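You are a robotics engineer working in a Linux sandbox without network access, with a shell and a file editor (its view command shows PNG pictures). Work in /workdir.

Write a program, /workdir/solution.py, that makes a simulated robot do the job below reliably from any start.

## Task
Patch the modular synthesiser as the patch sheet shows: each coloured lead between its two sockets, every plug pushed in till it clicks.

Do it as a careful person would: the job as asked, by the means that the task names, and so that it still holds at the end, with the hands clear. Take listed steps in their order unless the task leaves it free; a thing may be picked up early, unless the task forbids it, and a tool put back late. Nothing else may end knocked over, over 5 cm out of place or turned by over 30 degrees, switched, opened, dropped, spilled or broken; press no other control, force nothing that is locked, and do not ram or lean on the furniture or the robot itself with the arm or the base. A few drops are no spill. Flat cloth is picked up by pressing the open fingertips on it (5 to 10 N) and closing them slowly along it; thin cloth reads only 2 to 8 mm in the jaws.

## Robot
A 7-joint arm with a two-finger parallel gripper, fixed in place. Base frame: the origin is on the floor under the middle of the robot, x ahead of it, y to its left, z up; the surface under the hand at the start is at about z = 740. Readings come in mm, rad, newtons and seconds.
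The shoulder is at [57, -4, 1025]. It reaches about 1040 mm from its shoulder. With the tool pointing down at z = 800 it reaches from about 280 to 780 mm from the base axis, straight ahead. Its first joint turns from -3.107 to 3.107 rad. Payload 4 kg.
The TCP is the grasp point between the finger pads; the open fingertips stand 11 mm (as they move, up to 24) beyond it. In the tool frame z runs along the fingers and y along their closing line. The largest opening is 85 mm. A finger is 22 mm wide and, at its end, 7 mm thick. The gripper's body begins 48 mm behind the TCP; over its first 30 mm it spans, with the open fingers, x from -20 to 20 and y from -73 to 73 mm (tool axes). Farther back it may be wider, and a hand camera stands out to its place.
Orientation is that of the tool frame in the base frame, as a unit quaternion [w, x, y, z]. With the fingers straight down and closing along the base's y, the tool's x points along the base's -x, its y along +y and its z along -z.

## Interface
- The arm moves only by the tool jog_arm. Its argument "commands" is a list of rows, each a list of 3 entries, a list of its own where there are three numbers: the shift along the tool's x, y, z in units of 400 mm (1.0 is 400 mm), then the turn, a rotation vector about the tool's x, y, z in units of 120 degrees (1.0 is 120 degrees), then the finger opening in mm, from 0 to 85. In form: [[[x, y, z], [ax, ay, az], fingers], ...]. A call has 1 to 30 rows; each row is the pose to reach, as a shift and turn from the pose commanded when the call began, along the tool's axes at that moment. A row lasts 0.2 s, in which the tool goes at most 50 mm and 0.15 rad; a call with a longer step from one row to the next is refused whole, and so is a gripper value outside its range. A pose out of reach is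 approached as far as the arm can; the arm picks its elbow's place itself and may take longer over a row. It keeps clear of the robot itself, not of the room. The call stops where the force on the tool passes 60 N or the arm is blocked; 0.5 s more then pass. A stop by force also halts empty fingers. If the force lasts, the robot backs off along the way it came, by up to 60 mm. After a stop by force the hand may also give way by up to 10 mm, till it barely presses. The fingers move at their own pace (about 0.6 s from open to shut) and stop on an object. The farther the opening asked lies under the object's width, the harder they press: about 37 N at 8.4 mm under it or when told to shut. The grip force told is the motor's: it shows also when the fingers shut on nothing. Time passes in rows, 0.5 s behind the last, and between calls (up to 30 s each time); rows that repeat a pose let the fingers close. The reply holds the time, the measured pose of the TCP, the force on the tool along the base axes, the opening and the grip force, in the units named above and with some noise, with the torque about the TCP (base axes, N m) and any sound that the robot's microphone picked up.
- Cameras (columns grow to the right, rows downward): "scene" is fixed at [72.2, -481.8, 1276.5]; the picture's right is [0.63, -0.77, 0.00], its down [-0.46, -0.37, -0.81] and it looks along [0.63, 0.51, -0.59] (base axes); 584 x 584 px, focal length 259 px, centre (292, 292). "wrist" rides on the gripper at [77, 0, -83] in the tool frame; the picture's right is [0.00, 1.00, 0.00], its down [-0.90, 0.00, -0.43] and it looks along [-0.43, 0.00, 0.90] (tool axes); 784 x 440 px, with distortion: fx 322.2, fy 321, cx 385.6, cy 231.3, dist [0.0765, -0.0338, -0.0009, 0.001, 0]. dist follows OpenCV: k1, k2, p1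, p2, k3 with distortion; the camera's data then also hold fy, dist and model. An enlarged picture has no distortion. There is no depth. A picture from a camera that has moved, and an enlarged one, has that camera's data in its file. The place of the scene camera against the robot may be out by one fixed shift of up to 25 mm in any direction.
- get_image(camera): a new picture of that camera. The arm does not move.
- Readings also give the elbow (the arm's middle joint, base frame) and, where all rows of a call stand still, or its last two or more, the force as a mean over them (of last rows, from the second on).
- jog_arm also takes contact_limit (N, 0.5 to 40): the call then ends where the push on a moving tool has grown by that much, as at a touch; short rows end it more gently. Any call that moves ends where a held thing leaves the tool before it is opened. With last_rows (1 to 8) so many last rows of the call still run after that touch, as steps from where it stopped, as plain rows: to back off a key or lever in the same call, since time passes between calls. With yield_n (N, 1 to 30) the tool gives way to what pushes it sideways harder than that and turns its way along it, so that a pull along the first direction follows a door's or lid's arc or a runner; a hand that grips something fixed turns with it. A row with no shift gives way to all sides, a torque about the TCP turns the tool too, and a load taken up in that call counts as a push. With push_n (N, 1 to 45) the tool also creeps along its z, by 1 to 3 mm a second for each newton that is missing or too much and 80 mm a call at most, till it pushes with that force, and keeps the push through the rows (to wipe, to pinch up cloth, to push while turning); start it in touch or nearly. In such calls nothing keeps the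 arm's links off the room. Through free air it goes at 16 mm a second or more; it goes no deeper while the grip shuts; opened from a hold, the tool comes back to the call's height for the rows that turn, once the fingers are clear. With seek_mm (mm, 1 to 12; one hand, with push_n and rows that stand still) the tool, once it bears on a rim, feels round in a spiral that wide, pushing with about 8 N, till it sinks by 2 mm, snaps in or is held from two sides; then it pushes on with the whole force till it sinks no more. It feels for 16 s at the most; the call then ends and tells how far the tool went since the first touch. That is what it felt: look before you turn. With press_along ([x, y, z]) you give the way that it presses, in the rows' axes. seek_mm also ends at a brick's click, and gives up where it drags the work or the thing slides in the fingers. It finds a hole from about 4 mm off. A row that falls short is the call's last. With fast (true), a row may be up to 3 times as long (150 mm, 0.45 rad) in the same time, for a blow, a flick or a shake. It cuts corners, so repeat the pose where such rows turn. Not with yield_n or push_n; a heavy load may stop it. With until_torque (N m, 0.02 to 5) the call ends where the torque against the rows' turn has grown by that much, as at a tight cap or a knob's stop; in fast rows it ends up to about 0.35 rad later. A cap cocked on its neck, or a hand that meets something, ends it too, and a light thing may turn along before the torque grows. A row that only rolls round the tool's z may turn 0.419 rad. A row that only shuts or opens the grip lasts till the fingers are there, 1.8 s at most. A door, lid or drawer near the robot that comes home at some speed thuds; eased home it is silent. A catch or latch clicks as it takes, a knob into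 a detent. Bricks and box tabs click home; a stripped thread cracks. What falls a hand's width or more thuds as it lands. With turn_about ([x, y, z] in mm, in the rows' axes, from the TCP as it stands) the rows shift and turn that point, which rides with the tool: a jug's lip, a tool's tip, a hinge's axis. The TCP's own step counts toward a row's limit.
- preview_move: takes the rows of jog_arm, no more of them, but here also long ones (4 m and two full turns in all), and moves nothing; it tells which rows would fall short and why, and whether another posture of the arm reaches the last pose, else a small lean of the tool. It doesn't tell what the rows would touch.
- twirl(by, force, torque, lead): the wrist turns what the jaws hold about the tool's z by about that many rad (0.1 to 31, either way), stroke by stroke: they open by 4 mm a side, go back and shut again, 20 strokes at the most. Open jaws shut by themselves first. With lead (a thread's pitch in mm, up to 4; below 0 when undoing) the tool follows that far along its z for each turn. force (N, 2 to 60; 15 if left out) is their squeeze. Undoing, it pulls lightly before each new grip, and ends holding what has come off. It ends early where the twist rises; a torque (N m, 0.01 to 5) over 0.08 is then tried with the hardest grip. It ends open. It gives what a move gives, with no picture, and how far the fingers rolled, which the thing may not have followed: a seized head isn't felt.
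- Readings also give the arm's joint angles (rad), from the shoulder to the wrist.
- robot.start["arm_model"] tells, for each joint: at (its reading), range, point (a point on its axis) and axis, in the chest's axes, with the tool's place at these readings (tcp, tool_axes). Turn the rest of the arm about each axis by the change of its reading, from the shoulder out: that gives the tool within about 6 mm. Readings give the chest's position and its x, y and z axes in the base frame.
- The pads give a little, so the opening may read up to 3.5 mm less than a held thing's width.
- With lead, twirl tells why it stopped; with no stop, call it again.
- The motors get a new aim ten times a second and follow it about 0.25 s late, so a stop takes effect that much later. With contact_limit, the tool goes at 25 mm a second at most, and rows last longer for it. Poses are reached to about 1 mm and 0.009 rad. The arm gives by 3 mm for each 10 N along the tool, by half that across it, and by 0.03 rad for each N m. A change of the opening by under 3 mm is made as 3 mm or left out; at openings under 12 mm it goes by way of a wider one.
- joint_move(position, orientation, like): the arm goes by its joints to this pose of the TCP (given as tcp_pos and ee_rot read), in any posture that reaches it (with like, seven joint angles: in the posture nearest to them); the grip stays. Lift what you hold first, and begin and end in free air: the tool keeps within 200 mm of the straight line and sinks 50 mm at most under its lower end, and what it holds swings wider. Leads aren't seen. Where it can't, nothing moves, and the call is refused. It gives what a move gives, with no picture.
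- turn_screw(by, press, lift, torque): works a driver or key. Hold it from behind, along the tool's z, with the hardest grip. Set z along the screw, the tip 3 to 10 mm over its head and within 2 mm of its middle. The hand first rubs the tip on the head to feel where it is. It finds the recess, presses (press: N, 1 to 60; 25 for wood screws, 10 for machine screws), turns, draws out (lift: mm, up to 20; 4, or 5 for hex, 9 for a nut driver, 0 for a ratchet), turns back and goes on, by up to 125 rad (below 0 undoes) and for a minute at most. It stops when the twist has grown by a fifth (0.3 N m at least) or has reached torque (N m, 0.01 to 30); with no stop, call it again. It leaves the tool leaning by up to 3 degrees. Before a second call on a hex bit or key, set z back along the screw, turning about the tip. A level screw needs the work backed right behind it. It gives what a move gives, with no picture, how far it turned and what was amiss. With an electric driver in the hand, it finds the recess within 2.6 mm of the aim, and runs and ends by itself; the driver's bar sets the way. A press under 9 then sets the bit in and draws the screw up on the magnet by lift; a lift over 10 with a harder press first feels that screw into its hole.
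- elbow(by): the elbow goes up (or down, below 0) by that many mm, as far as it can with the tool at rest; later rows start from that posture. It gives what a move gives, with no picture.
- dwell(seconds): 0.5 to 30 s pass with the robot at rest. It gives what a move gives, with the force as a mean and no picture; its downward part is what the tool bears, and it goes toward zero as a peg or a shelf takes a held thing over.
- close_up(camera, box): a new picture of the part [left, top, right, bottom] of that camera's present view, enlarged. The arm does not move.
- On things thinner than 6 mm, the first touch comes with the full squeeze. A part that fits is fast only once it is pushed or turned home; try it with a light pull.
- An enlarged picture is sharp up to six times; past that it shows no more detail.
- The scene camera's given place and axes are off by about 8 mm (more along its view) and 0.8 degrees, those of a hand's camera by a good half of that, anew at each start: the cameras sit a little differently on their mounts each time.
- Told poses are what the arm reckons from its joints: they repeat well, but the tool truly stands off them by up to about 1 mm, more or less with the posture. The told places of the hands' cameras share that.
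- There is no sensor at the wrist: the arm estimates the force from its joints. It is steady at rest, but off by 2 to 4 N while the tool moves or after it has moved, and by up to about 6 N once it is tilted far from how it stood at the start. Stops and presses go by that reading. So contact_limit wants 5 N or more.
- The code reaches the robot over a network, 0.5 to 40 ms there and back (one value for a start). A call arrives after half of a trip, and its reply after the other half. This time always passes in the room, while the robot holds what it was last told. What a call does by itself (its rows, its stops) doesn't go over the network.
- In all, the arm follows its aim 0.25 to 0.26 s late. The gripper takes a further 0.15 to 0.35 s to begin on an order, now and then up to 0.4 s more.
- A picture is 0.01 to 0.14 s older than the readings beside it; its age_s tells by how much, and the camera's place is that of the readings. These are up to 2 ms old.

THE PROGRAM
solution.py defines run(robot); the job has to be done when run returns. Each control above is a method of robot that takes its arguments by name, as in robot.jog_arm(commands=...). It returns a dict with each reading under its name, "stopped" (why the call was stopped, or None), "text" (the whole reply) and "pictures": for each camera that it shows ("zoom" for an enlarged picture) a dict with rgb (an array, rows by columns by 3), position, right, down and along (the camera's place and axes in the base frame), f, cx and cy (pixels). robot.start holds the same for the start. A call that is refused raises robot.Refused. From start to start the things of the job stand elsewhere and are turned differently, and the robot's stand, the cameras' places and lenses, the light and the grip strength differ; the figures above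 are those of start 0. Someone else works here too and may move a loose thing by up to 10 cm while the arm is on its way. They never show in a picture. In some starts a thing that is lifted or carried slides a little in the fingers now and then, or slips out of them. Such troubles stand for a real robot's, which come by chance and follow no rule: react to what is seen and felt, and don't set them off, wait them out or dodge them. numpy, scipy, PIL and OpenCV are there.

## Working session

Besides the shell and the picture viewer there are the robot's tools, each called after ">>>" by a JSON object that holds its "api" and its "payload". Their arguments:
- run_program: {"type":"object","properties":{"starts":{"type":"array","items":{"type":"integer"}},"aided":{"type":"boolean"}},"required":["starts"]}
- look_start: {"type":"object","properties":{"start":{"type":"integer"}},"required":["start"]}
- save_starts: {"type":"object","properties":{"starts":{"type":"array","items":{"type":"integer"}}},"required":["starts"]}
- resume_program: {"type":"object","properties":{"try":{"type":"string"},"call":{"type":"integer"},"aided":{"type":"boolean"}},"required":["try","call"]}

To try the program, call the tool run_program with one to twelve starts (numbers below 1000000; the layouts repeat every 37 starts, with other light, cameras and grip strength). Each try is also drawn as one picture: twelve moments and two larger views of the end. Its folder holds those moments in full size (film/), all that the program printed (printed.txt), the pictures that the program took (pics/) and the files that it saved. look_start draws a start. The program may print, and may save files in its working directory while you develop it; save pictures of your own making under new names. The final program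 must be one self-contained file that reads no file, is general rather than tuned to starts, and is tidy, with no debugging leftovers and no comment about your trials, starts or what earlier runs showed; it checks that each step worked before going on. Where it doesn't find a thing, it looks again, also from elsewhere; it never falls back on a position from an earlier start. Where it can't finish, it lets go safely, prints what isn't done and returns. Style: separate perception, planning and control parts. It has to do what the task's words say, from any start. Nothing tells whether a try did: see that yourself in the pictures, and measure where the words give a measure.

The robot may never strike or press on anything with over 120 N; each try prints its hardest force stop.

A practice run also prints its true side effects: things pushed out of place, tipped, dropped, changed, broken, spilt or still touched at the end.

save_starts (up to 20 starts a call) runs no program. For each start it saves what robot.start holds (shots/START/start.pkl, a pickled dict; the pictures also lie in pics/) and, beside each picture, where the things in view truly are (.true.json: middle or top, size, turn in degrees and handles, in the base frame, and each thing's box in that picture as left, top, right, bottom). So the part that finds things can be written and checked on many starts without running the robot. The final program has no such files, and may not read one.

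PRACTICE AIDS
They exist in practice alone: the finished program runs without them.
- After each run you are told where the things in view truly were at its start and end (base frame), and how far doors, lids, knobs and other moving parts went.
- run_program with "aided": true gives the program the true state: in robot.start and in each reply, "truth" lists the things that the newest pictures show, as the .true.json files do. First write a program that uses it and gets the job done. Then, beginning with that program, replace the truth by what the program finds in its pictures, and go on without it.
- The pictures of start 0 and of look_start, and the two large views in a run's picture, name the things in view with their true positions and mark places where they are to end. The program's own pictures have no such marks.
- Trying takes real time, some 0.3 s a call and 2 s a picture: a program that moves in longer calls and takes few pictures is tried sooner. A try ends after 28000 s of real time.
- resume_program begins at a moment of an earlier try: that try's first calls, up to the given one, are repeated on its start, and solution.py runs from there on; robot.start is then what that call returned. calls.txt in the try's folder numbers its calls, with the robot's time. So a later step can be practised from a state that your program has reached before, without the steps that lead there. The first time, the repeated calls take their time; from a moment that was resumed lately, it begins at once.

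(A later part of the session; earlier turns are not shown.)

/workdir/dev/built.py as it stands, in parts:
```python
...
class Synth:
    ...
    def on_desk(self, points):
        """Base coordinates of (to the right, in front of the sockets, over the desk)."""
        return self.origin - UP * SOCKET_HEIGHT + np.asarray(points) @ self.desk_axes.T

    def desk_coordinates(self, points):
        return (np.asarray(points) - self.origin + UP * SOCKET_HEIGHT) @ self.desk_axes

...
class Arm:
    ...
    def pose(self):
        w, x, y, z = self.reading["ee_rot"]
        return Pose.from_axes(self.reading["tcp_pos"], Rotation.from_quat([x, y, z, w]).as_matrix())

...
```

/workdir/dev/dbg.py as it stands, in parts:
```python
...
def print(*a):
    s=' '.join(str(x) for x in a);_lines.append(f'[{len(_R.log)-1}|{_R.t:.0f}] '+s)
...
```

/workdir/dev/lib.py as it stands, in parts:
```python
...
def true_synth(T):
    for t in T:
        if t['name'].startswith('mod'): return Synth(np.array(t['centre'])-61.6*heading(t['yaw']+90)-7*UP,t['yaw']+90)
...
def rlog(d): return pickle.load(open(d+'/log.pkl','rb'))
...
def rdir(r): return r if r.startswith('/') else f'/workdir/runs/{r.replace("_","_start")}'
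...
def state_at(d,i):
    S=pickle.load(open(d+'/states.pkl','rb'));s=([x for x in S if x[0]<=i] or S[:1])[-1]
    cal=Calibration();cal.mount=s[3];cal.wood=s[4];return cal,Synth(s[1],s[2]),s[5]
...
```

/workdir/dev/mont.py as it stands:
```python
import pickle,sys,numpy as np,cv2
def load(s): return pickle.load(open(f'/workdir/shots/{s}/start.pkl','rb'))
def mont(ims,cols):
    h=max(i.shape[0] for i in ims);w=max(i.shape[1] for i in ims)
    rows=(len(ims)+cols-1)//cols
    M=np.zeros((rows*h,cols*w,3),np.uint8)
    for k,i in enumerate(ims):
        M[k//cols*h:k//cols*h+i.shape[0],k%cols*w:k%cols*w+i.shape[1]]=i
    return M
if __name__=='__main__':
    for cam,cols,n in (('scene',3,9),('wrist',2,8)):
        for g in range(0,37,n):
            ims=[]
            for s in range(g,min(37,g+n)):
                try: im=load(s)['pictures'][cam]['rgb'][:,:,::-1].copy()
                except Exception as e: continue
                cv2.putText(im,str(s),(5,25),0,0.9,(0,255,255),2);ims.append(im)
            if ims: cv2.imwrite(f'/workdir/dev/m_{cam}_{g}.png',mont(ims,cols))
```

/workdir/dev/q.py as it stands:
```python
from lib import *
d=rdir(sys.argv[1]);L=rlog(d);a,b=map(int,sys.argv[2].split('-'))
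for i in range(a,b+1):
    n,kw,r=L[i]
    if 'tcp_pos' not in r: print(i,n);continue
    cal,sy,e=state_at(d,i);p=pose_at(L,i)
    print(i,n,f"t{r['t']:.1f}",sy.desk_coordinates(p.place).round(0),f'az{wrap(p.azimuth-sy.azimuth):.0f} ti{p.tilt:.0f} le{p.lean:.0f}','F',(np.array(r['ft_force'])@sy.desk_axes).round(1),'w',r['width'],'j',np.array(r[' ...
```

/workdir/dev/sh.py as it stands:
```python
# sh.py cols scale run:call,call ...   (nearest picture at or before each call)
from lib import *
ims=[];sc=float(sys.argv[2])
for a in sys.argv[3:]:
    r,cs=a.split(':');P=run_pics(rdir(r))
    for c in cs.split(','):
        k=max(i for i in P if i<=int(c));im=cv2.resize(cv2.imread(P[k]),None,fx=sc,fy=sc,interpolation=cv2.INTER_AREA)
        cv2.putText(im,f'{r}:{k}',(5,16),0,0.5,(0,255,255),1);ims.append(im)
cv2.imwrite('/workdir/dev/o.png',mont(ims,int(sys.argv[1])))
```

```bash
cd /workdir/dev; cat > tr.sh <<'E'
#!/bin/bash
# short trace
for r in "$@"; do echo "== $r"; grep -vE '\]   (plug|sight_grip|socket )' /workdir/runs/${r/_/_start}/trace.txt | sed -E 's/; the commanded pose.*//; s/the force on the tool changed by as much as was asked/CONTACT/; s/it sank and bears again, or is held from two sides/sank/; s/the tool went since the first touch/went/; s/stopped in row [0-9]+: //; s/   ~ jog_arm/ ~/; s/[\x27]//g; s/\. +/ /g; s/parkNone //' | awk '/went:.*snap.*sank/{next} /gaps/{ if ($0 !~ /: ([4-9]|[1-9][0-9]|inf)/) next; } /survey/{ if (!ENVIRON["S"]) next } {print}' | cut -c1-170; done
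E
./tr.sh 015_1 015_14; S=1 ./tr.sh 015_0; grep gaps ../runs/015_start1/trace.txt | tail -3;  grep gaps ../runs/015_start13/trace.txt | tail -3
```

```text
== 015_1
[18|53] make blue@[-0 91 7.] az-115 tilt18.0 f0 -> 4 park[160 100.] turn115 draw130 
[46|129] make blue@[124 93 7.] az-62 tilt18.0 f0 -> 6 turn62 
[76|189] make green@[-187 98 7.] az-163 tilt14.0 f0 -> 7 park[268 100.] turn163 draw130 
[104|272] make green@[215 135 7.] az-68 tilt18.0 f0 -> 10 turn68 
[134|332] make red@[210 98 7.] az141 tilt18.0 f0 -> 5 park[-304 100.] turn219 draw130 
[149|378]  ~ CONTACT
[149|378] bring_back
[151|386] Setback: CONTACT
[163|418] unhook  red 1
[163|418] hop 1
[167|439]  ~ CONTACT
[187|498] make yellow@[-434 99 7.] az140 tilt18.0 f0 -> 8 park[-256 100.] turn220 
[215|585] make yellow@[-109 118 7.] az76 tilt0.0 f0 -> [-158 130 7.] turn0 
[235|641] make yellow@[-159 124 7.] az81 tilt18.0 f0 -> 2 turn279 
[255|695]  ~ went: [11.2, 11.6, -10.7] | sank
[255|695] Setback: jog_arm was refused: row 1 steps farther than a row can; nothing moved
[265|721]   socket_gap 2 yellow 3.6
[265|721] press_again 2 3.6
[270|746] push_home 2 [-1.4  0 18.8] th22.0
[283|780]   socket_gap 2 yellow 4.1
[283|780]   gaps {4: 2.0, 6: 1.6, 7: 0.1, 10: 2.9, 8: 0.9, 2: 4.1}
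[295|822] make red@[150 143 7.] az-11 tilt18.0 f0 -> 5 park[-304 100.] turn11 
[318|892]  ~ went: [3.9, 5.6, -4.1]
[319|893] push_home 5 [ 4 -0.2 18.6] th19.4
[333|928]   socket_gap 2 yellow 3.6
[337|955]   socket_gap 5 red 7.5
[337|955]   gaps {4: 2.0, 6: 2.8, 7: 0.7, 10: 0.4, 8: -1.7, 2: 3.6, 5: 7.5}
[337|955] press_again 5 7.5
[342|978] push_home 5 [-1.4  0 18.8] th22.0
[343|981]  ~ heard: snap
[354|1010]   socket_gap 2 yellow 4.0
[354|1010]   gaps {4: 2.3, 6: 3.5, 7: 1.1, 10: 2.6, 8: 3.2, 2: 4.0, 5: 1.8}
[354|1010] make red@[-199 92 7.] az106 tilt0.0 f0 -> [-248 104 7.] turn0 
[378|1070]   socket_gap 2 yellow 4.3
[378|1070]   gaps {4: 1.3, 6: 3.6, 7: 1.9, 10: 2.3, 8: -1.3, 2: 4.3, 5: 2.3}
[378|1070] make red@[-249 105 7.] az110 tilt22.0 f0 -> 1 turn250 
[408|1138]   socket_gap 2 yellow 3.9
[408|1138]   gaps {4: 2.3, 6: 4.3, 7: 0.5, 10: 2.9, 8: -0.8, 2: 3.9, 5: 2.6, 1: 0.7}
[412|1160] make purple@[474 -26 7.] az163 tilt0.0 f0 -> [447 70 7.] turn0 
[436|1220]   socket_gap 2 yellow 3.7
[440|1242] make purple@[449 69 7.] az154 tilt18.0 f0 -> 9 park[340 100.] turn-154 
[471|1343]   socket_gap 2 yellow 4.0
[471|1343]   gaps {4: 2.9, 6: 4.1, 7: -0.2, 10: 1.5, 8: 4.3, 2: 4.0, 5: 1.9, 1: 0.7, 9: -1.6}
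[471|1343] make purple@[285 99 7.] az-62 tilt18.0 f0 -> 11 turn62 
[500|1419]   socket_gap 2 yellow 4.2
[500|1419]   gaps {4: 1.3, 6: 4.4, 7: 1.7, 10: 4.1, 8: -0.1, 2: 4.2, 5: 2.4, 1: 1.2, 9: -0.9, 11: 1.3}
[500|1419] Patched: red 1 to 5, yellow 2 to 8, blue 4 to 6, green 7 to 10, purple 9 to 11
== 015_14
[20|58] unhook  red 1
[20|58] make red@[231 109 7.] az-177 tilt0.0 f0 -> [460 94 7.] turn68 
[46|115] unhook  red 1
[46|115] hop 1
[50|137]  ~ CONTACT
[63|174] make blue@[ 20 139 7.] az-83 tilt18.0 f0 -> 6 park[-268 96.] turn83 
[90|242] make blue@[-203 109 7.] az65 tilt18.0 f0 -> 4 turn-65 
[114|301] A look failed: the arm fell short of a pose
[117|303] A look failed: the arm fell short of a pose
[120|305] A look failed: the arm fell short of a pose
[123|307] A look failed: the arm fell short of a pose
[126|310] A look failed: the arm fell short of a pose
[129|312] A look failed: the arm fell short of a pose
[132|314] A look failed: the arm fell short of a pose
[135|316] A look failed: the arm fell short of a pose
[138|318] A look failed: the arm fell short of a pose
[141|320] A look failed: the arm fell short of a pose
[144|322] A look failed: the arm fell short of a pose
[147|324] A look failed: the arm fell short of a pose
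[150|327] A look failed: the arm fell short of a pose
[153|329] The hand could not be drawn back: the arm fell short of a pose
[153|329] Stopped, as the synthesiser was not found Not done: red in socket 1, red in socket 5, yellow in socket 2, yellow in socket 8, blue in socket 4, green in socket 
== 015_0
[18|65] survey 0 r(211,162,133) r(242,195,133) y(-458,2,157) y(-416,18,159) b(-69,170,-110) b(-54,126,-110) g(-171,114,154) g(-212,94,155) p(392,67,-159) p(349,83,-157)
[18|65] make green@[-171 114 7.] az154 tilt18.0 f0 -> 7 park[268 100.] turn-154 draw130 
[47|147] survey 1 r(245,194,133) r(213,160,133) y(-459,1,160) y(-415,16,156) b(-70,170,-110) b(-54,126,-111) g(201,114,-66) p(352,82,-160) p(394,65,-160)
[47|147] make green@[201 114 7.] az-66 tilt22.0 f0 -> 10 turn66 
[70|201] Setback: the arm fell short of a pose
[78|228] survey 2 r(243,195,134) r(211,162,134) y(-415,17,158) y(-458,2,158) b(-69,170,-110) b(-54,126,-110) p(393,67,-159) p(349,83,-158)
[78|228] make purple@[349 83 7.] az-158 tilt18.0 f0 -> 9 park[340 100.] turn-202 
[92|277]  ~ heard: thud
[106|306] survey 3 y(-415,17,157) y(-458,0,163) b(-69,170,-110) b(-54,126,-111) p(204,118,-77)
[106|306] make purple@[204 118 7.] az-77 tilt27.0 f0 -> 11 turn77 
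[136|386] survey 4 r(380,102,42) r(386,81,49) y(-415,17,158) y(-459,1,159) b(-69,170,-110) b(-54,126,-110)
[136|386] make blue@[-69 170 7.] az-110 tilt18.0 f0 -> 6 park[-268 100.] turn110 
[157|462]  ~ went: [16.1, 3.6, -7.7]
[158|463] push_home 6 [ 4.2 -2 19.3] th10.3
[159|466]  ~ heard: snap
[167|479] survey 5 r(389,80,41) y(-458,1,161) y(-415,16,158) b(-205,110,65)
[167|479] make blue@[-205 110 7.] az65 tilt18.0 f0 -> 4 turn-65 
[196|569] survey 6 r(381,100,43) r(387,79,48) y(-415,15,158) y(-458,-1,158)
[196|569] make red@[387 79 7.] az48 tilt0.0 f0 -> [294 115 7.] turn0 
[205|586]   lowered short by 4.4
[225|647] survey 6 r(294,117,50) r(359,101,3) y(-415,15,157) y(-458,-0,159)
[225|647] make red@[359 101 7.] az3 tilt0.0 f0 -> [367 51 7.] turn0 
[249|714] survey 6 r(295,105,72) r(366,55,4) y(-415,15,158) y(-458,-0,157)
[249|714] make red@[295 105 7.] az72 tilt18.0 f0 -> 1 park[ 52 100.] turn-72 
[270|778]  ~ went: [12.3, 1.7, -7.4]
[271|779] push_home 1 [ 3.7 -2 20.3] th17.3
[272|782]  ~ heard: snap
[279|797] survey 7 r(53,73,-83) y(-459,2,162) y(-416,17,158)
[279|797] make red@[53 73 7.] az-83 tilt18.0 f0 -> 5 turn83 
[283|814] Setback: the red plug does not lie as it was seen
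[291|842] survey 7 r(53,72,-87) y(-416,18,157) y(-459,3,158)
[291|842] make red@[53 72 7.] az-87 tilt18.0 f0 -> 5 turn87 
[295|860] Setback: the red plug does not lie as it was seen
[303|888] survey 7 r(53,73,-84) y(-416,18,158) y(-459,2,159)
[303|888] make red@[53 73 7.] az-84 tilt18.0 f0 -> 5 turn84 
[307|906] Setback: the red plug does not lie as it was seen
[315|934] survey 7 r(25,80,-80) y(-416,19,160) y(-459,3,160)
[315|934] make red@[25 80 7.] az-80 tilt18.0 f0 -> 5 turn80 
[319|952] Setback: the red plug is not where it was seen
[327|979] survey 7 r(53,72,-85) y(-416,18,158) y(-458,2,156)
[327|979] make red@[53 72 7.] az-85 tilt18.0 f0 -> 5 turn85 
[331|997] Setback: the red plug does not lie as it was seen
[339|1025] survey 7 r(25,80,-80) y(-416,18,158) y(-458,3,159)
[339|1025] make red@[25 80 7.] az-80 tilt18.0 f0 -> 5 turn80 
[343|1043] Setback: the red plug is not where it was seen
[351|1071] survey 7 r(53,73,-85) y(-415,18,157) y(-459,3,159)
[351|1071] make red@[53 73 7.] az-85 tilt18.0 f0 -> 5 turn85 
[355|1089] Setback: the red plug does not lie as it was seen
[363|1116] survey 7 r(53,73,-83) y(-415,18,159) y(-459,2,159)
[363|1116] make red@[53 73 7.] az-83 tilt18.0 f0 -> 5 turn83 
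[367|1134] Setback: the red plug does not lie as it was seen
[375|1162] survey 7 r(53,73,-83) y(-416,18,158) y(-458,2,159)
[375|1162] make red@[53 73 7.] az-83 tilt18.0 f0 -> 5 turn83 
[379|1180] Setback: the red plug does not lie as it was seen
[387|1207] survey 7 r(26,79,-80) y(-415,18,159) y(-459,4,161)
[387|1207] make red@[26 79 7.] az-80 tilt18.0 f0 -> 5 turn80 
[391|1225] Setback: the red plug is not where it was seen
[399|1253] survey 7 r(25,80,-80) y(-416,18,158) y(-458,3,158)
[399|1253] make red@[25 80 7.] az-80 tilt18.0 f0 -> 5 turn80 
[403|1271] Setback: the red plug is not where it was seen
[411|1299] survey 7 r(53,73,-85) y(-458,2,158) y(-415,18,159)
[411|1299] make red@[53 73 7.] az-85 tilt18.0 f0 -> 5 turn85 
[415|1317] Setback: the red plug does not lie as it was seen
[423|1344] survey 7 r(53,73,-84) y(-415,18,158) y(-458,2,157)
[423|1344] make red@[53 73 7.] az-84 tilt0.0 f0 -> [-153 152 7.] turn0 
[432|1369]  ~ CONTACT
[432|1369]   lowered short by 15.7
[435|1374]  ~ CONTACT
[435|1374]   lowered short by 5.4
[438|1378]  ~ CONTACT
[438|1378]   lowered short by 10.3
[439|1379] Setback: the fingers did not get down beside the plug
[447|1408] survey 7 r(57,74,-85) y(-416,18,159) y(-459,3,158)
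[447|1408] make red@[57 74 7.] az-85 tilt18.0 f0 -> 5 turn85 
[451|1426] Setback: the red plug does not lie as it was seen
[459|1453] survey 7 r(31,80,-81) y(-458,2,160) y(-415,17,158)
[459|1453] Stopped, as round limit of the test Not done: red in socket 5, yellow in socket 2, yellow in socket 8.
[436|1220]   gaps {4: 1.8, 6: 3.9, 7: -0.7, 10: 1.3, 8: -0.2, 2: 3.7, 5: 1.7, 1: 0.9}
[471|1343]   gaps {4: 2.9, 6: 4.1, 7: -0.2, 10: 1.5, 8: 4.3, 2: 4.0, 5: 1.9, 1: 0.7, 9: -1.6}
[500|1419]   gaps {4: 1.3, 6: 4.4, 7: 1.7, 10: 4.1, 8: -0.1, 2: 4.2, 5: 2.4, 1: 1.2, 9: -0.9, 11: 1.3}
[330|958]   gaps {6: 2.0, 4: -0.4, 7: -1.2, 10: 1.4, 9: -0.5, 11: 0.5, 1: 1.1, 5: 2.4}
[361|1047]   gaps {6: 0.8, 4: 0.3, 7: 0.0, 10: 1.6, 9: -0.8, 11: 1.2, 1: 1.4, 5: 1.2, 2: 4.0}
[390|1147]   gaps {6: -0.5, 4: 0.1, 7: -0.8, 10: 0.5, 9: -0.6, 11: 0.3, 1: 1.5, 5: 1.5, 2: 3.9, 8: 4.2}
```

```bash
cd /workdir/dev; rm -f o.png; python sh.py 3 0.8 015_1:251,253,262,265,280,283 015_0:277,283,319 015_14:55,59,95; python q.py 015_1 252-274; python q.py 015_14 108-117
```

```text
252 jog_arm t687.1 [-163.   51.  118.] az-0 ti-17 le0 F [-1.   1.1  2.9] w 14.5 j [ 0.88  1.19 -1.08  0.9   0.74  1.65  2.29] {'contact_limit': 14.0} 2 
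253 close_up
254 jog_arm t688.7 [-162.   35.  106.] az0 ti-16 le0 F [-0.3  3.2  2.9] w 14.5 j [ 0.9   1.22 -1.06  0.84  0.76  1.66  2.33] {'contact_limit': 14.0} 2 
255 jog_arm t694.6 [-163.    8.   87.] az0 ti-26 le-0 F [-0.5  6.5  1.6] w 14.5 j [ 1.12  1.44 -1.    0.15  0.78  2.02  2.64] {'push_n': 30.0, 'seek_mm': 4} 10 stopped in row 10: it sank and bears again, or is held from 
256 jog_arm t696.0 [-163.    7.   87.] az0 ti-26 le-0 F [2.2 0.4 2.5] w 24.1 j [ 1.13  1.44 -0.99  0.13  0.78  2.03  2.65] {} 2 
257 jog_arm t697.5 [-153.   20.  121.] az0 ti-26 le-0 F [ 0.  -0.1  1.4] w 24.4 j [ 1.04  1.34 -1.02  0.36  0.74  1.98  2.54] {} 5 
258 jog_arm t699.9 [-153.   20.  215.] az0 ti25 le12 F [-0.2 -1.6  0.4] w 24.4 j [ 0.6   0.71 -1.08  1.67  1.06  0.82  1.83] {} 9 
259 joint_move t702.8 [  1. 154. 303.] az-0 ti6 le0 F [-1.  -0.6  1.2] w 24.4 j [ 0.35  0.31 -0.95  1.64  0.31  1.23  2.58] {} 0 
260 jog_arm t704.3 [  0. 154. 303.] az-0 ti6 le0 F [-0.2 -0.4  2.3] w 85.3 j [ 0.35  0.31 -0.95  1.64  0.31  1.24  2.58] {} 2 
261 get_image
262 joint_move t707.8 [-180.   29.  247.] az-55 ti0 le-0 F [0.4 0.7 1.8] w 85.3 j [ 1.27  0.74 -0.04  0.96  0.02  1.45  1.68] {} 0 
263 close_up
264 joint_move t721.3 [-163.   14.  249.] az35 ti-8 le0 F [-0.1  0.4  2.3] w 85.3 j [ 1.49  0.95  0.82  0.67 -0.59  1.81 -2.74] {} 0 
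265 close_up
266 joint_move t737.3 [-162.   17.  215.] az-0 ti25 le12 F [-1.2  0.1  1.7] w 85.3 j [ 1.23  0.46 -0.05  1.69  0.09  0.5   2.55] {} 0 
267 jog_arm t739.0 [-162.   17.  215.] az-0 ti25 le12 F [-1.1  0.2  1.7] w 24.4 j [ 1.23  0.46 -0.05  1.69  0.09  0.5   2.54] {} 2 
268 jog_arm t741.1 [-163.   17.  134.] az-0 ti-13 le-0 F [ 0.3 -0.8  2. ] w 24.4 j [ 1.16  1.   -0.14  0.82  0.02  1.52  2.68] {} 8 
269 jog_arm t744.1 [-162.   17.   90.] az-0 ti-13 le0 F [-0.5  2.2  3.7] w 24.4 j [ 1.16  1.04 -0.12  0.87  0.    1.43  2.7 ] {'contact_limit': 7.0} 7 
270 jog_arm t745.5 [-162.   18.   90.] az0 ti-13 le0 F [-2.8  1.9  4.1] w 14.5 j [ 1.16  1.04 -0.12  0.87  0.    1.43  2.7 ] {} 2 
271 jog_arm t748.0 [-163.   17.   90.] az0 ti-14 le0 F [ 3.7 23.7 19.6] w 14.5 j [ 1.16  1.07 -0.12  0.82  0.    1.48  2.71] {'push_n': 30.0} 10 
272 jog_arm t750.5 [-163.   15.   89.] az1 ti-16 le-0 F [ 1.6 30.8 27.2] w 14.5 j [ 1.16  1.11 -0.12  0.74 -0.    1.55  2.72] {'push_n': 45.0} 10 
273 jog_arm t753.0 [-162.   16.   88.] az0 ti-14 le0 F [-2.6  2.2  5.7] w 14.5 j [ 1.16  1.06 -0.13  0.85  0.01  1.45  2.71] {'push_n': 5.0} 10 
274 jog_arm t754.3 [-162.   15.   87.] az0 ti-13 le0 F [-0.1 -0.3  0.7] w 24.4 j [ 1.16  1.06 -0.13  0.86  0.01  1.44  2.7 ] {} 2 
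108 jog_arm t287.3 [-89.  34. 110.] az0 ti-17 le-0 F [ 0.7 -0.8 -0.5] w 14.4 j [ 1.58  0.96  0.81  1.24 -0.64  1.51 -3.01] {'contact_limit': 14.0} 2 
109 jog_arm t295.0 [-89.   2.  86.] az1 ti-27 le-1 F [1.1 1.3 1.1] w 14.4 j [ 1.45  1.18  0.83  0.85 -0.73  1.82 -3.08] {'push_n': 30.0, 'seek_mm': 4} 10 stopped in row 10: it sank and bears again, or is held from 
110 jog_arm t296.1 [-89.   1.  86.] az1 ti-27 le-1 F [-0.2 -0.3 -0.4] w 24.4 j [ 1.45  1.19  0.83  0.84 -0.73  1.82 -3.08] {} 2 
111 jog_arm t297.6 [-90.  -7. 120.] az1 ti-27 le-1 F [-0.  -1.1 -0.7] w 24.4 j [ 1.46  1.21  1.02  0.76 -0.87  1.96 -3.06] {} 5 
112 jog_arm t299.5 [-89.  -7. 204.] az1 ti16 le6 F [-0.5  0.7 -0.1] w 24.4 j [ 1.97  0.74  1.29  1.68 -0.96  1.09 -2.7 ] {} 9 
113 jog_arm t300.2 [-89.  -7. 203.] az1 ti16 le6 F [-0.8  0.3 -0.6] w 24.4 j [ 1.97  0.74  1.29  1.68 -0.95  1.09 -2.7 ] {} 2 
114 jog_arm t300.9 [-89.  -7. 203.] az1 ti16 le6 F [-0.8  0.3 -0.6] w 24.4 j [ 1.97  0.74  1.29  1.68 -0.95  1.09 -2.7 ] {} 2 
115 jog_arm t301.7 [-89.  -7. 203.] az1 ti16 le6 F [-0.8  0.3 -0.6] w 24.4 j [ 1.97  0.74  1.29  1.68 -0.95  1.09 -2.7 ] {} 3 
116 jog_arm t302.4 [-89.  -7. 203.] az1 ti16 le6 F [-0.8  0.4 -0.6] w 24.4 j [ 1.97  0.74  1.29  1.68 -0.95  1.09 -2.7 ] {} 2 
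117 jog_arm t303.1 [-89.  -7. 203.] az1 ti16 le6 F [-0.8  0.4 -0.6] w 24.4 j [ 1.97  0.74  1.29  1.68 -0.95  1.09 -2.7 ] {} 2 
```

View /workdir/dev/o.png

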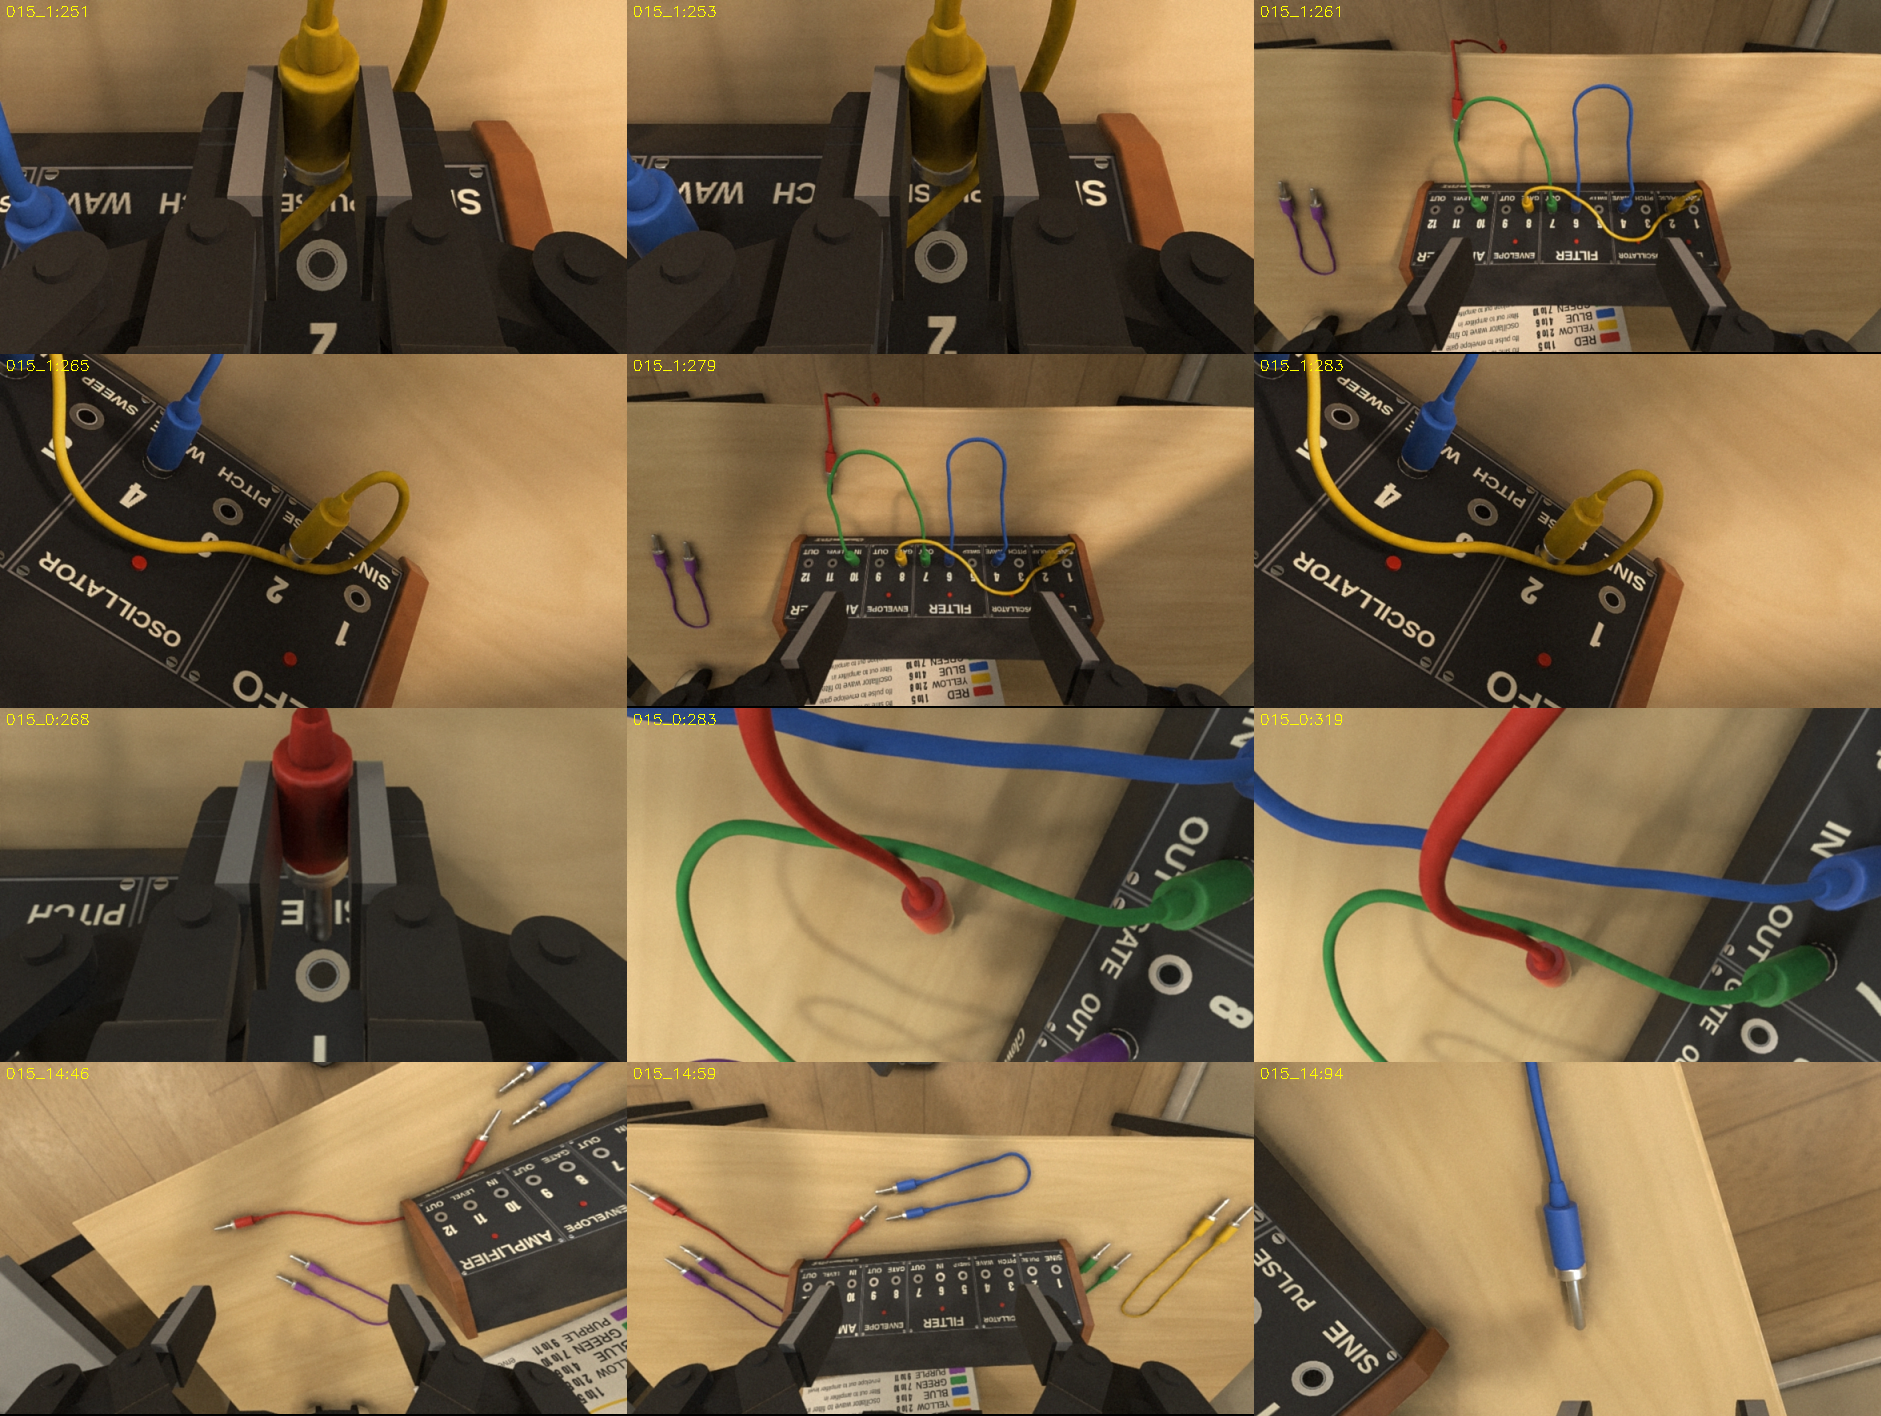

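```bash
cd /workdir/dev; cat >> lib.py <<'E'
def truth_at(L,i):
    T=L[i][2].get('truth',[]);return T['things'] if isinstance(T,dict) else T
E
python - <<'E'
from lib import *
for r,c,rng in (('015_14','red',(15,65)),('015_13','green',(15,75)),('015_1','red',(130,190))):
    d=rdir(r);L=rlog(d);cal,sy,e=state_at(d,0);last=None
    for i in range(*rng):
        for t in truth_at(L,i):
            if t['name']==c+' synthesiser lead':
                k=sy.desk_coordinates(np.array(t['corners'])).round().tolist()
                if k!=last: print(r,i,k);last=k
            if t['name'].startswith('mod') and L[i][0]=='get_image':
                s=true_synth([t]);print('   foot',i,sy.desk_coordinates(s.on_desk((190*(1 if c=='red' else -1),-2,0))).round(),t['centre'][2])
E
python q.py 015_14 49-54 | cut -c1-100;python q.py 015_13 49-54 | cut -c1-100; ./tr.sh 015_13;  rm o.png; python sh.py 3 0.8 015_0:18,78,82,84,88,102 015_13:20,46,62 015_1:134,159,180
```

```text
015_14 15 [[186.0, 90.0, 7.0], [232.0, 88.0, 7.0], [225.0, -57.0, 2.0], [181.0, -51.0, 2.0]]
   foot 16 [192.  -3.  -0.] 804.0
015_14 30 [[186.0, 90.0, 7.0], [232.0, 88.0, 8.0], [225.0, -57.0, 2.0], [181.0, -51.0, 2.0]]
015_14 31 [[186.0, 90.0, 7.0], [232.0, 85.0, 33.0], [225.0, -57.0, 2.0], [181.0, -51.0, 3.0]]
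015_14 33 [[431.0, 87.0, 36.0], [431.0, 87.0, 36.0], [179.0, -11.0, 2.0], [136.0, 35.0, 6.0]]
015_14 34 [[437.0, 85.0, 36.0], [437.0, 85.0, 36.0], [179.0, -11.0, 2.0], [138.0, 30.0, 6.0]]
015_14 35 [[440.0, 87.0, 12.0], [440.0, 87.0, 12.0], [179.0, -11.0, 2.0], [138.0, 30.0, 6.0]]
015_14 36 [[434.0, 89.0, 8.0], [434.0, 89.0, 8.0], [179.0, -11.0, 2.0], [138.0, 30.0, 6.0]]
   foot 42 [192.  -3.  -0.] 804.0
015_14 52 [[388.0, 65.0, 8.0], [338.0, -2.0, 2.0], [208.0, -31.0, 2.0], [140.0, 34.0, 8.0]]
015_14 53 [[388.0, 65.0, 8.0], [338.0, -3.0, 2.0], [208.0, -31.0, 1.0], [140.0, 35.0, 8.0]]
   foot 59 [196. -37.   2.] 806.0
015_13 15 [[-184.0, 128.0, 7.0], [-168.0, -19.0, 2.0], [-207.0, -22.0, 2.0], [-230.0, 123.0, 7.0]]
015_13 28 [[-184.0, 128.0, 7.0], [-168.0, -19.0, 2.0], [-207.0, -22.0, 2.0], [-230.0, 123.0, 8.0]]
015_13 29 [[-184.0, 128.0, 7.0], [-168.0, -19.0, 3.0], [-207.0, -22.0, 2.0], [-230.0, 120.0, 31.0]]
015_13 31 [[-318.0, 176.0, 28.0], [-93.0, 35.0, 7.0], [-178.0, -16.0, 3.0], [-318.0, 176.0, 28.0]]
015_13 32 [[-321.0, 179.0, 26.0], [-97.0, 33.0, 7.0], [-178.0, -16.0, 3.0], [-321.0, 179.0, 26.0]]
015_13 33 [[-321.0, 180.0, 5.0], [-97.0, 33.0, 7.0], [-178.0, -15.0, 3.0], [-321.0, 180.0, 5.0]]
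015_13 34 [[-312.0, 183.0, 8.0], [-97.0, 33.0, 7.0], [-183.0, -17.0, 3.0], [-312.0, 183.0, 8.0]]
   foot 39 [-190.   -3.    0.] 804.0
015_13 49 [[-296.0, 159.0, 8.0], [-97.0, 37.0, 8.0], [-202.0, -22.0, 2.0], [-275.0, 56.0, 2.0]]
   foot 55 [-195.  -40.    0.] 804.0
015_13 74 [[-296.0, 159.0, 8.0], [-96.0, 38.0, 8.0], [-202.0, -22.0, 2.0], [-275.0, 56.0, 2.0]]
015_1 130 [[222.0, 83.0, 6.0], [307.0, -34.0, 1.0], [267.0, -54.0, 1.0], [192.0, 64.0, 7.0]]
   foot 130 [189.  -2.  -1.] 804.0
015_1 145 [[221.0, 83.0, 32.0], [307.0, -31.0, 3.0], [268.0, -54.0, 1.0], [192.0, 64.0, 7.0]]
015_1 147 [[139.0, 183.0, 35.0], [264.0, 27.0, 9.0], [235.0, -6.0, 2.0], [139.0, 183.0, 35.0]]
015_1 148 [[148.0, 98.0, 253.0], [232.0, 24.0, 8.0], [226.0, 20.0, 1.0], [145.0, 95.0, 250.0]]
015_1 149 [[181.0, 71.0, 279.0], [228.0, 34.0, 12.0], [216.0, 28.0, 1.0], [175.0, 34.0, 5.0]]
015_1 150 [[163.0, 215.0, -20.0], [230.0, 35.0, 1.0], [175.0, 34.0, 5.0], [121.0, 216.0, -9.0]]
015_1 151 [[165.0, 211.0, -27.0], [230.0, 35.0, 1.0], [175.0, 34.0, 5.0], [119.0, 210.0, -22.0]]
015_1 152 [[195.0, 198.0, -12.0], [230.0, 35.0, 1.0], [175.0, 34.0, 5.0], [150.0, 202.0, -98.0]]
015_1 153 [[184.0, 203.0, -110.0], [197.0, 201.0, -30.0], [226.0, 32.0, 1.0], [175.0, 34.0, 5.0]]
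015_1 154 [[195.0, 198.0, -12.0], [230.0, 35.0, 1.0], [175.0, 34.0, 5.0], [150.0, 201.0, -99.0]]
015_1 155 [[195.0, 201.0, -24.0], [226.0, 32.0, 1.0], [175.0, 34.0, 5.0], [176.0, 206.0, -108.0]]
   foot 157 [186.  10.  -1.] 804.0
   foot 163 [186.  10.  -1.] 804.0
015_1 169 [[150.0, 205.0, -277.0], [174.0, 209.0, -121.0], [159.0, 145.0, 7.0], [159.0, 145.0, 7.0]]
015_1 170 [[155.0, 202.0, -277.0], [176.0, 208.0, -120.0], [159.0, 145.0, 7.0], [159.0, 145.0, 7.0]]
015_1 171 [[160.0, 203.0, -9.0], [173.0, 195.0, -107.0], [159.0, 145.0, 7.0], [147.0, 158.0, -269.0]]
015_1 172 [[159.0, 202.0, -4.0], [182.0, 195.0, -115.0], [174.0, 157.0, -245.0], [158.0, 146.0, 7.0]]
015_1 173 [[160.0, 203.0, -8.0], [178.0, 201.0, -120.0], [159.0, 145.0, 7.0], [159.0, 145.0, 7.0]]
015_1 174 [[160.0, 203.0, -8.0], [171.0, 200.0, -107.0], [159.0, 145.0, 7.0], [140.0, 174.0, -266.0]]
015_1 175 [[160.0, 203.0, -8.0], [171.0, 200.0, -107.0], [159.0, 145.0, 7.0], [159.0, 145.0, 7.0]]
   foot 175 [195. -23.  -1.] 804.0
015_1 176 [[160.0, 203.0, -8.0], [172.0, 200.0, -111.0], [159.0, 145.0, 7.0], [159.0, 145.0, 7.0]]
   foot 181 [195. -23.  -1.] 804.0
   foot 183 [195. -23.  -1.] 804.0
49 jog_arm t134.2 [224. -66. 161.] az-0 ti-0 le-0 F [ 0.2  0.5 -0.8] w 23.6 j [ 0.98  0.74  0.59  1.
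50 jog_arm t136.8 [223. -66. 148.] az0 ti0 le0 F [-0.5  0.3 -0.4] w 23.6 j [ 0.97  0.75  0.58  1.38 
51 jog_arm t138.2 [225. -66. 148.] az0 ti0 le-0 F [ 1.8  0.1 -0.5] w 14.0 j [ 0.97  0.75  0.58  1.38
52 jog_arm t140.9 [ 223. -103.  153.] az5 ti-1 le0 F [ 0.6  3.8 -3.2] w 14.0 j [ 0.93  0.83  0.56  1
53 jog_arm t143.5 [ 223. -103.  154.] az5 ti-1 le-0 F [ 0.1  0.  -0.5] w 23.6 j [ 0.94  0.83  0.56  
54 jog_arm t145.0 [ 222. -105.  183.] az5 ti0 le-0 F [-0.6 -0.  -0.6] w 23.6 j [ 0.94  0.79  0.56  1
49 jog_arm t160.9 [-223. -106.  150.] az-5 ti-0 le0 F [ -1.3   1.7 -12.9] w 14.0 j [ 0.18  0.76 -0.1
50 jog_arm t162.8 [-223. -106.  150.] az-5 ti-0 le0 F [ 0.5  1.1 -0.8] w 23.7 j [ 0.18  0.76 -0.19  
51 jog_arm t164.3 [-222. -106.  183.] az-6 ti0 le0 F [ 0.5  0.7 -1.2] w 23.9 j [ 0.18  0.72 -0.2   1
52 jog_arm t166.0 [-221. -106.  215.] az-5 ti22 le13 F [ 0.6  0.5 -0.4] w 23.7 j [ 0.14  0.44 -0.2  
53 joint_move t169.3 [ -0. 154. 304.] az-0 ti6 le-0 F [ 1.6  1.4 -0.3] w 23.7 j [ 1.13 -0.38  0.83  
54 jog_arm t170.8 [ -0. 154. 304.] az-0 ti6 le-0 F [ 1.7  1.3 -0.3] w 85.3 j [ 1.13 -0.38  0.83  2.0
== 015_13
[18|68] unhook  green -1
[18|68] make green@[-232 145 7.] az175 tilt0.0 f0 -> [-335 199 7.] turn-30 
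[33|97]  ~ CONTACT
[33|97]   lowered short by 6.6
[43|135] unhook  green -1
[43|135] hop -1
[47|157]  ~ CONTACT
[59|190] make blue@[145 167 7.] az-100 tilt18.0 f0 -> 6 park[-268 100.] turn100 
[86|270] make blue@[-182 117 7.] az64 tilt18.0 f0 -> 4 turn-64 
[115|362] make green@[-280 225 7.] az163 tilt18.0 f0 -> 7 park[268 100.] turn-163 draw130 
[143|458] make green@[198 124 7.] az-67 tilt18.0 f0 -> 10 turn67 
[172|529] make red@[284 55 7.] az-160 tilt0.0 f0 -> [381 31 7.] turn0 
[196|594] make purple@[463 -36 7.] az-165 tilt18.0 f0 -> 9 park[340 97.] turn-195 
[224|681] make purple@[281 120 7.] az-65 tilt18.0 f0 -> 11 turn65 
[253|754] make red@[336 40 7.] az171 tilt0.0 f0 -> [324 -9 7.] turn0 
[277|817] make red@[366 -15 7.] az-159 tilt18.0 f0 -> 1 park[ 52 100.] turn-201 
[305|906] make red@[-129 109 7.] az-89 tilt18.0 f0 -> 5 turn89 
[334|976] make yellow@[-403 164 7.] az170 tilt18.0 f0 -> 2 park[-472 100.] turn190 
[361|1047]   gaps {6: 0.8, 4: 0.3, 7: 0.0, 10: 1.6, 9: -0.8, 11: 1.2, 1: 1.4, 5: 1.2, 2: 4.0}
[365|1066] make yellow@[-389 111 7.] az66 tilt18.0 f0 -> 8 turn-66 
[390|1147]   gaps {6: -0.5, 4: 0.1, 7: -0.8, 10: 0.5, 9: -0.6, 11: 0.3, 1: 1.5, 5: 1.5, 2: 3.9, 8: 4.2}
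[390|1147] Patched: red 1 to 5, yellow 2 to 8, blue 4 to 6, green 7 to 10, purple 9 to 11
```

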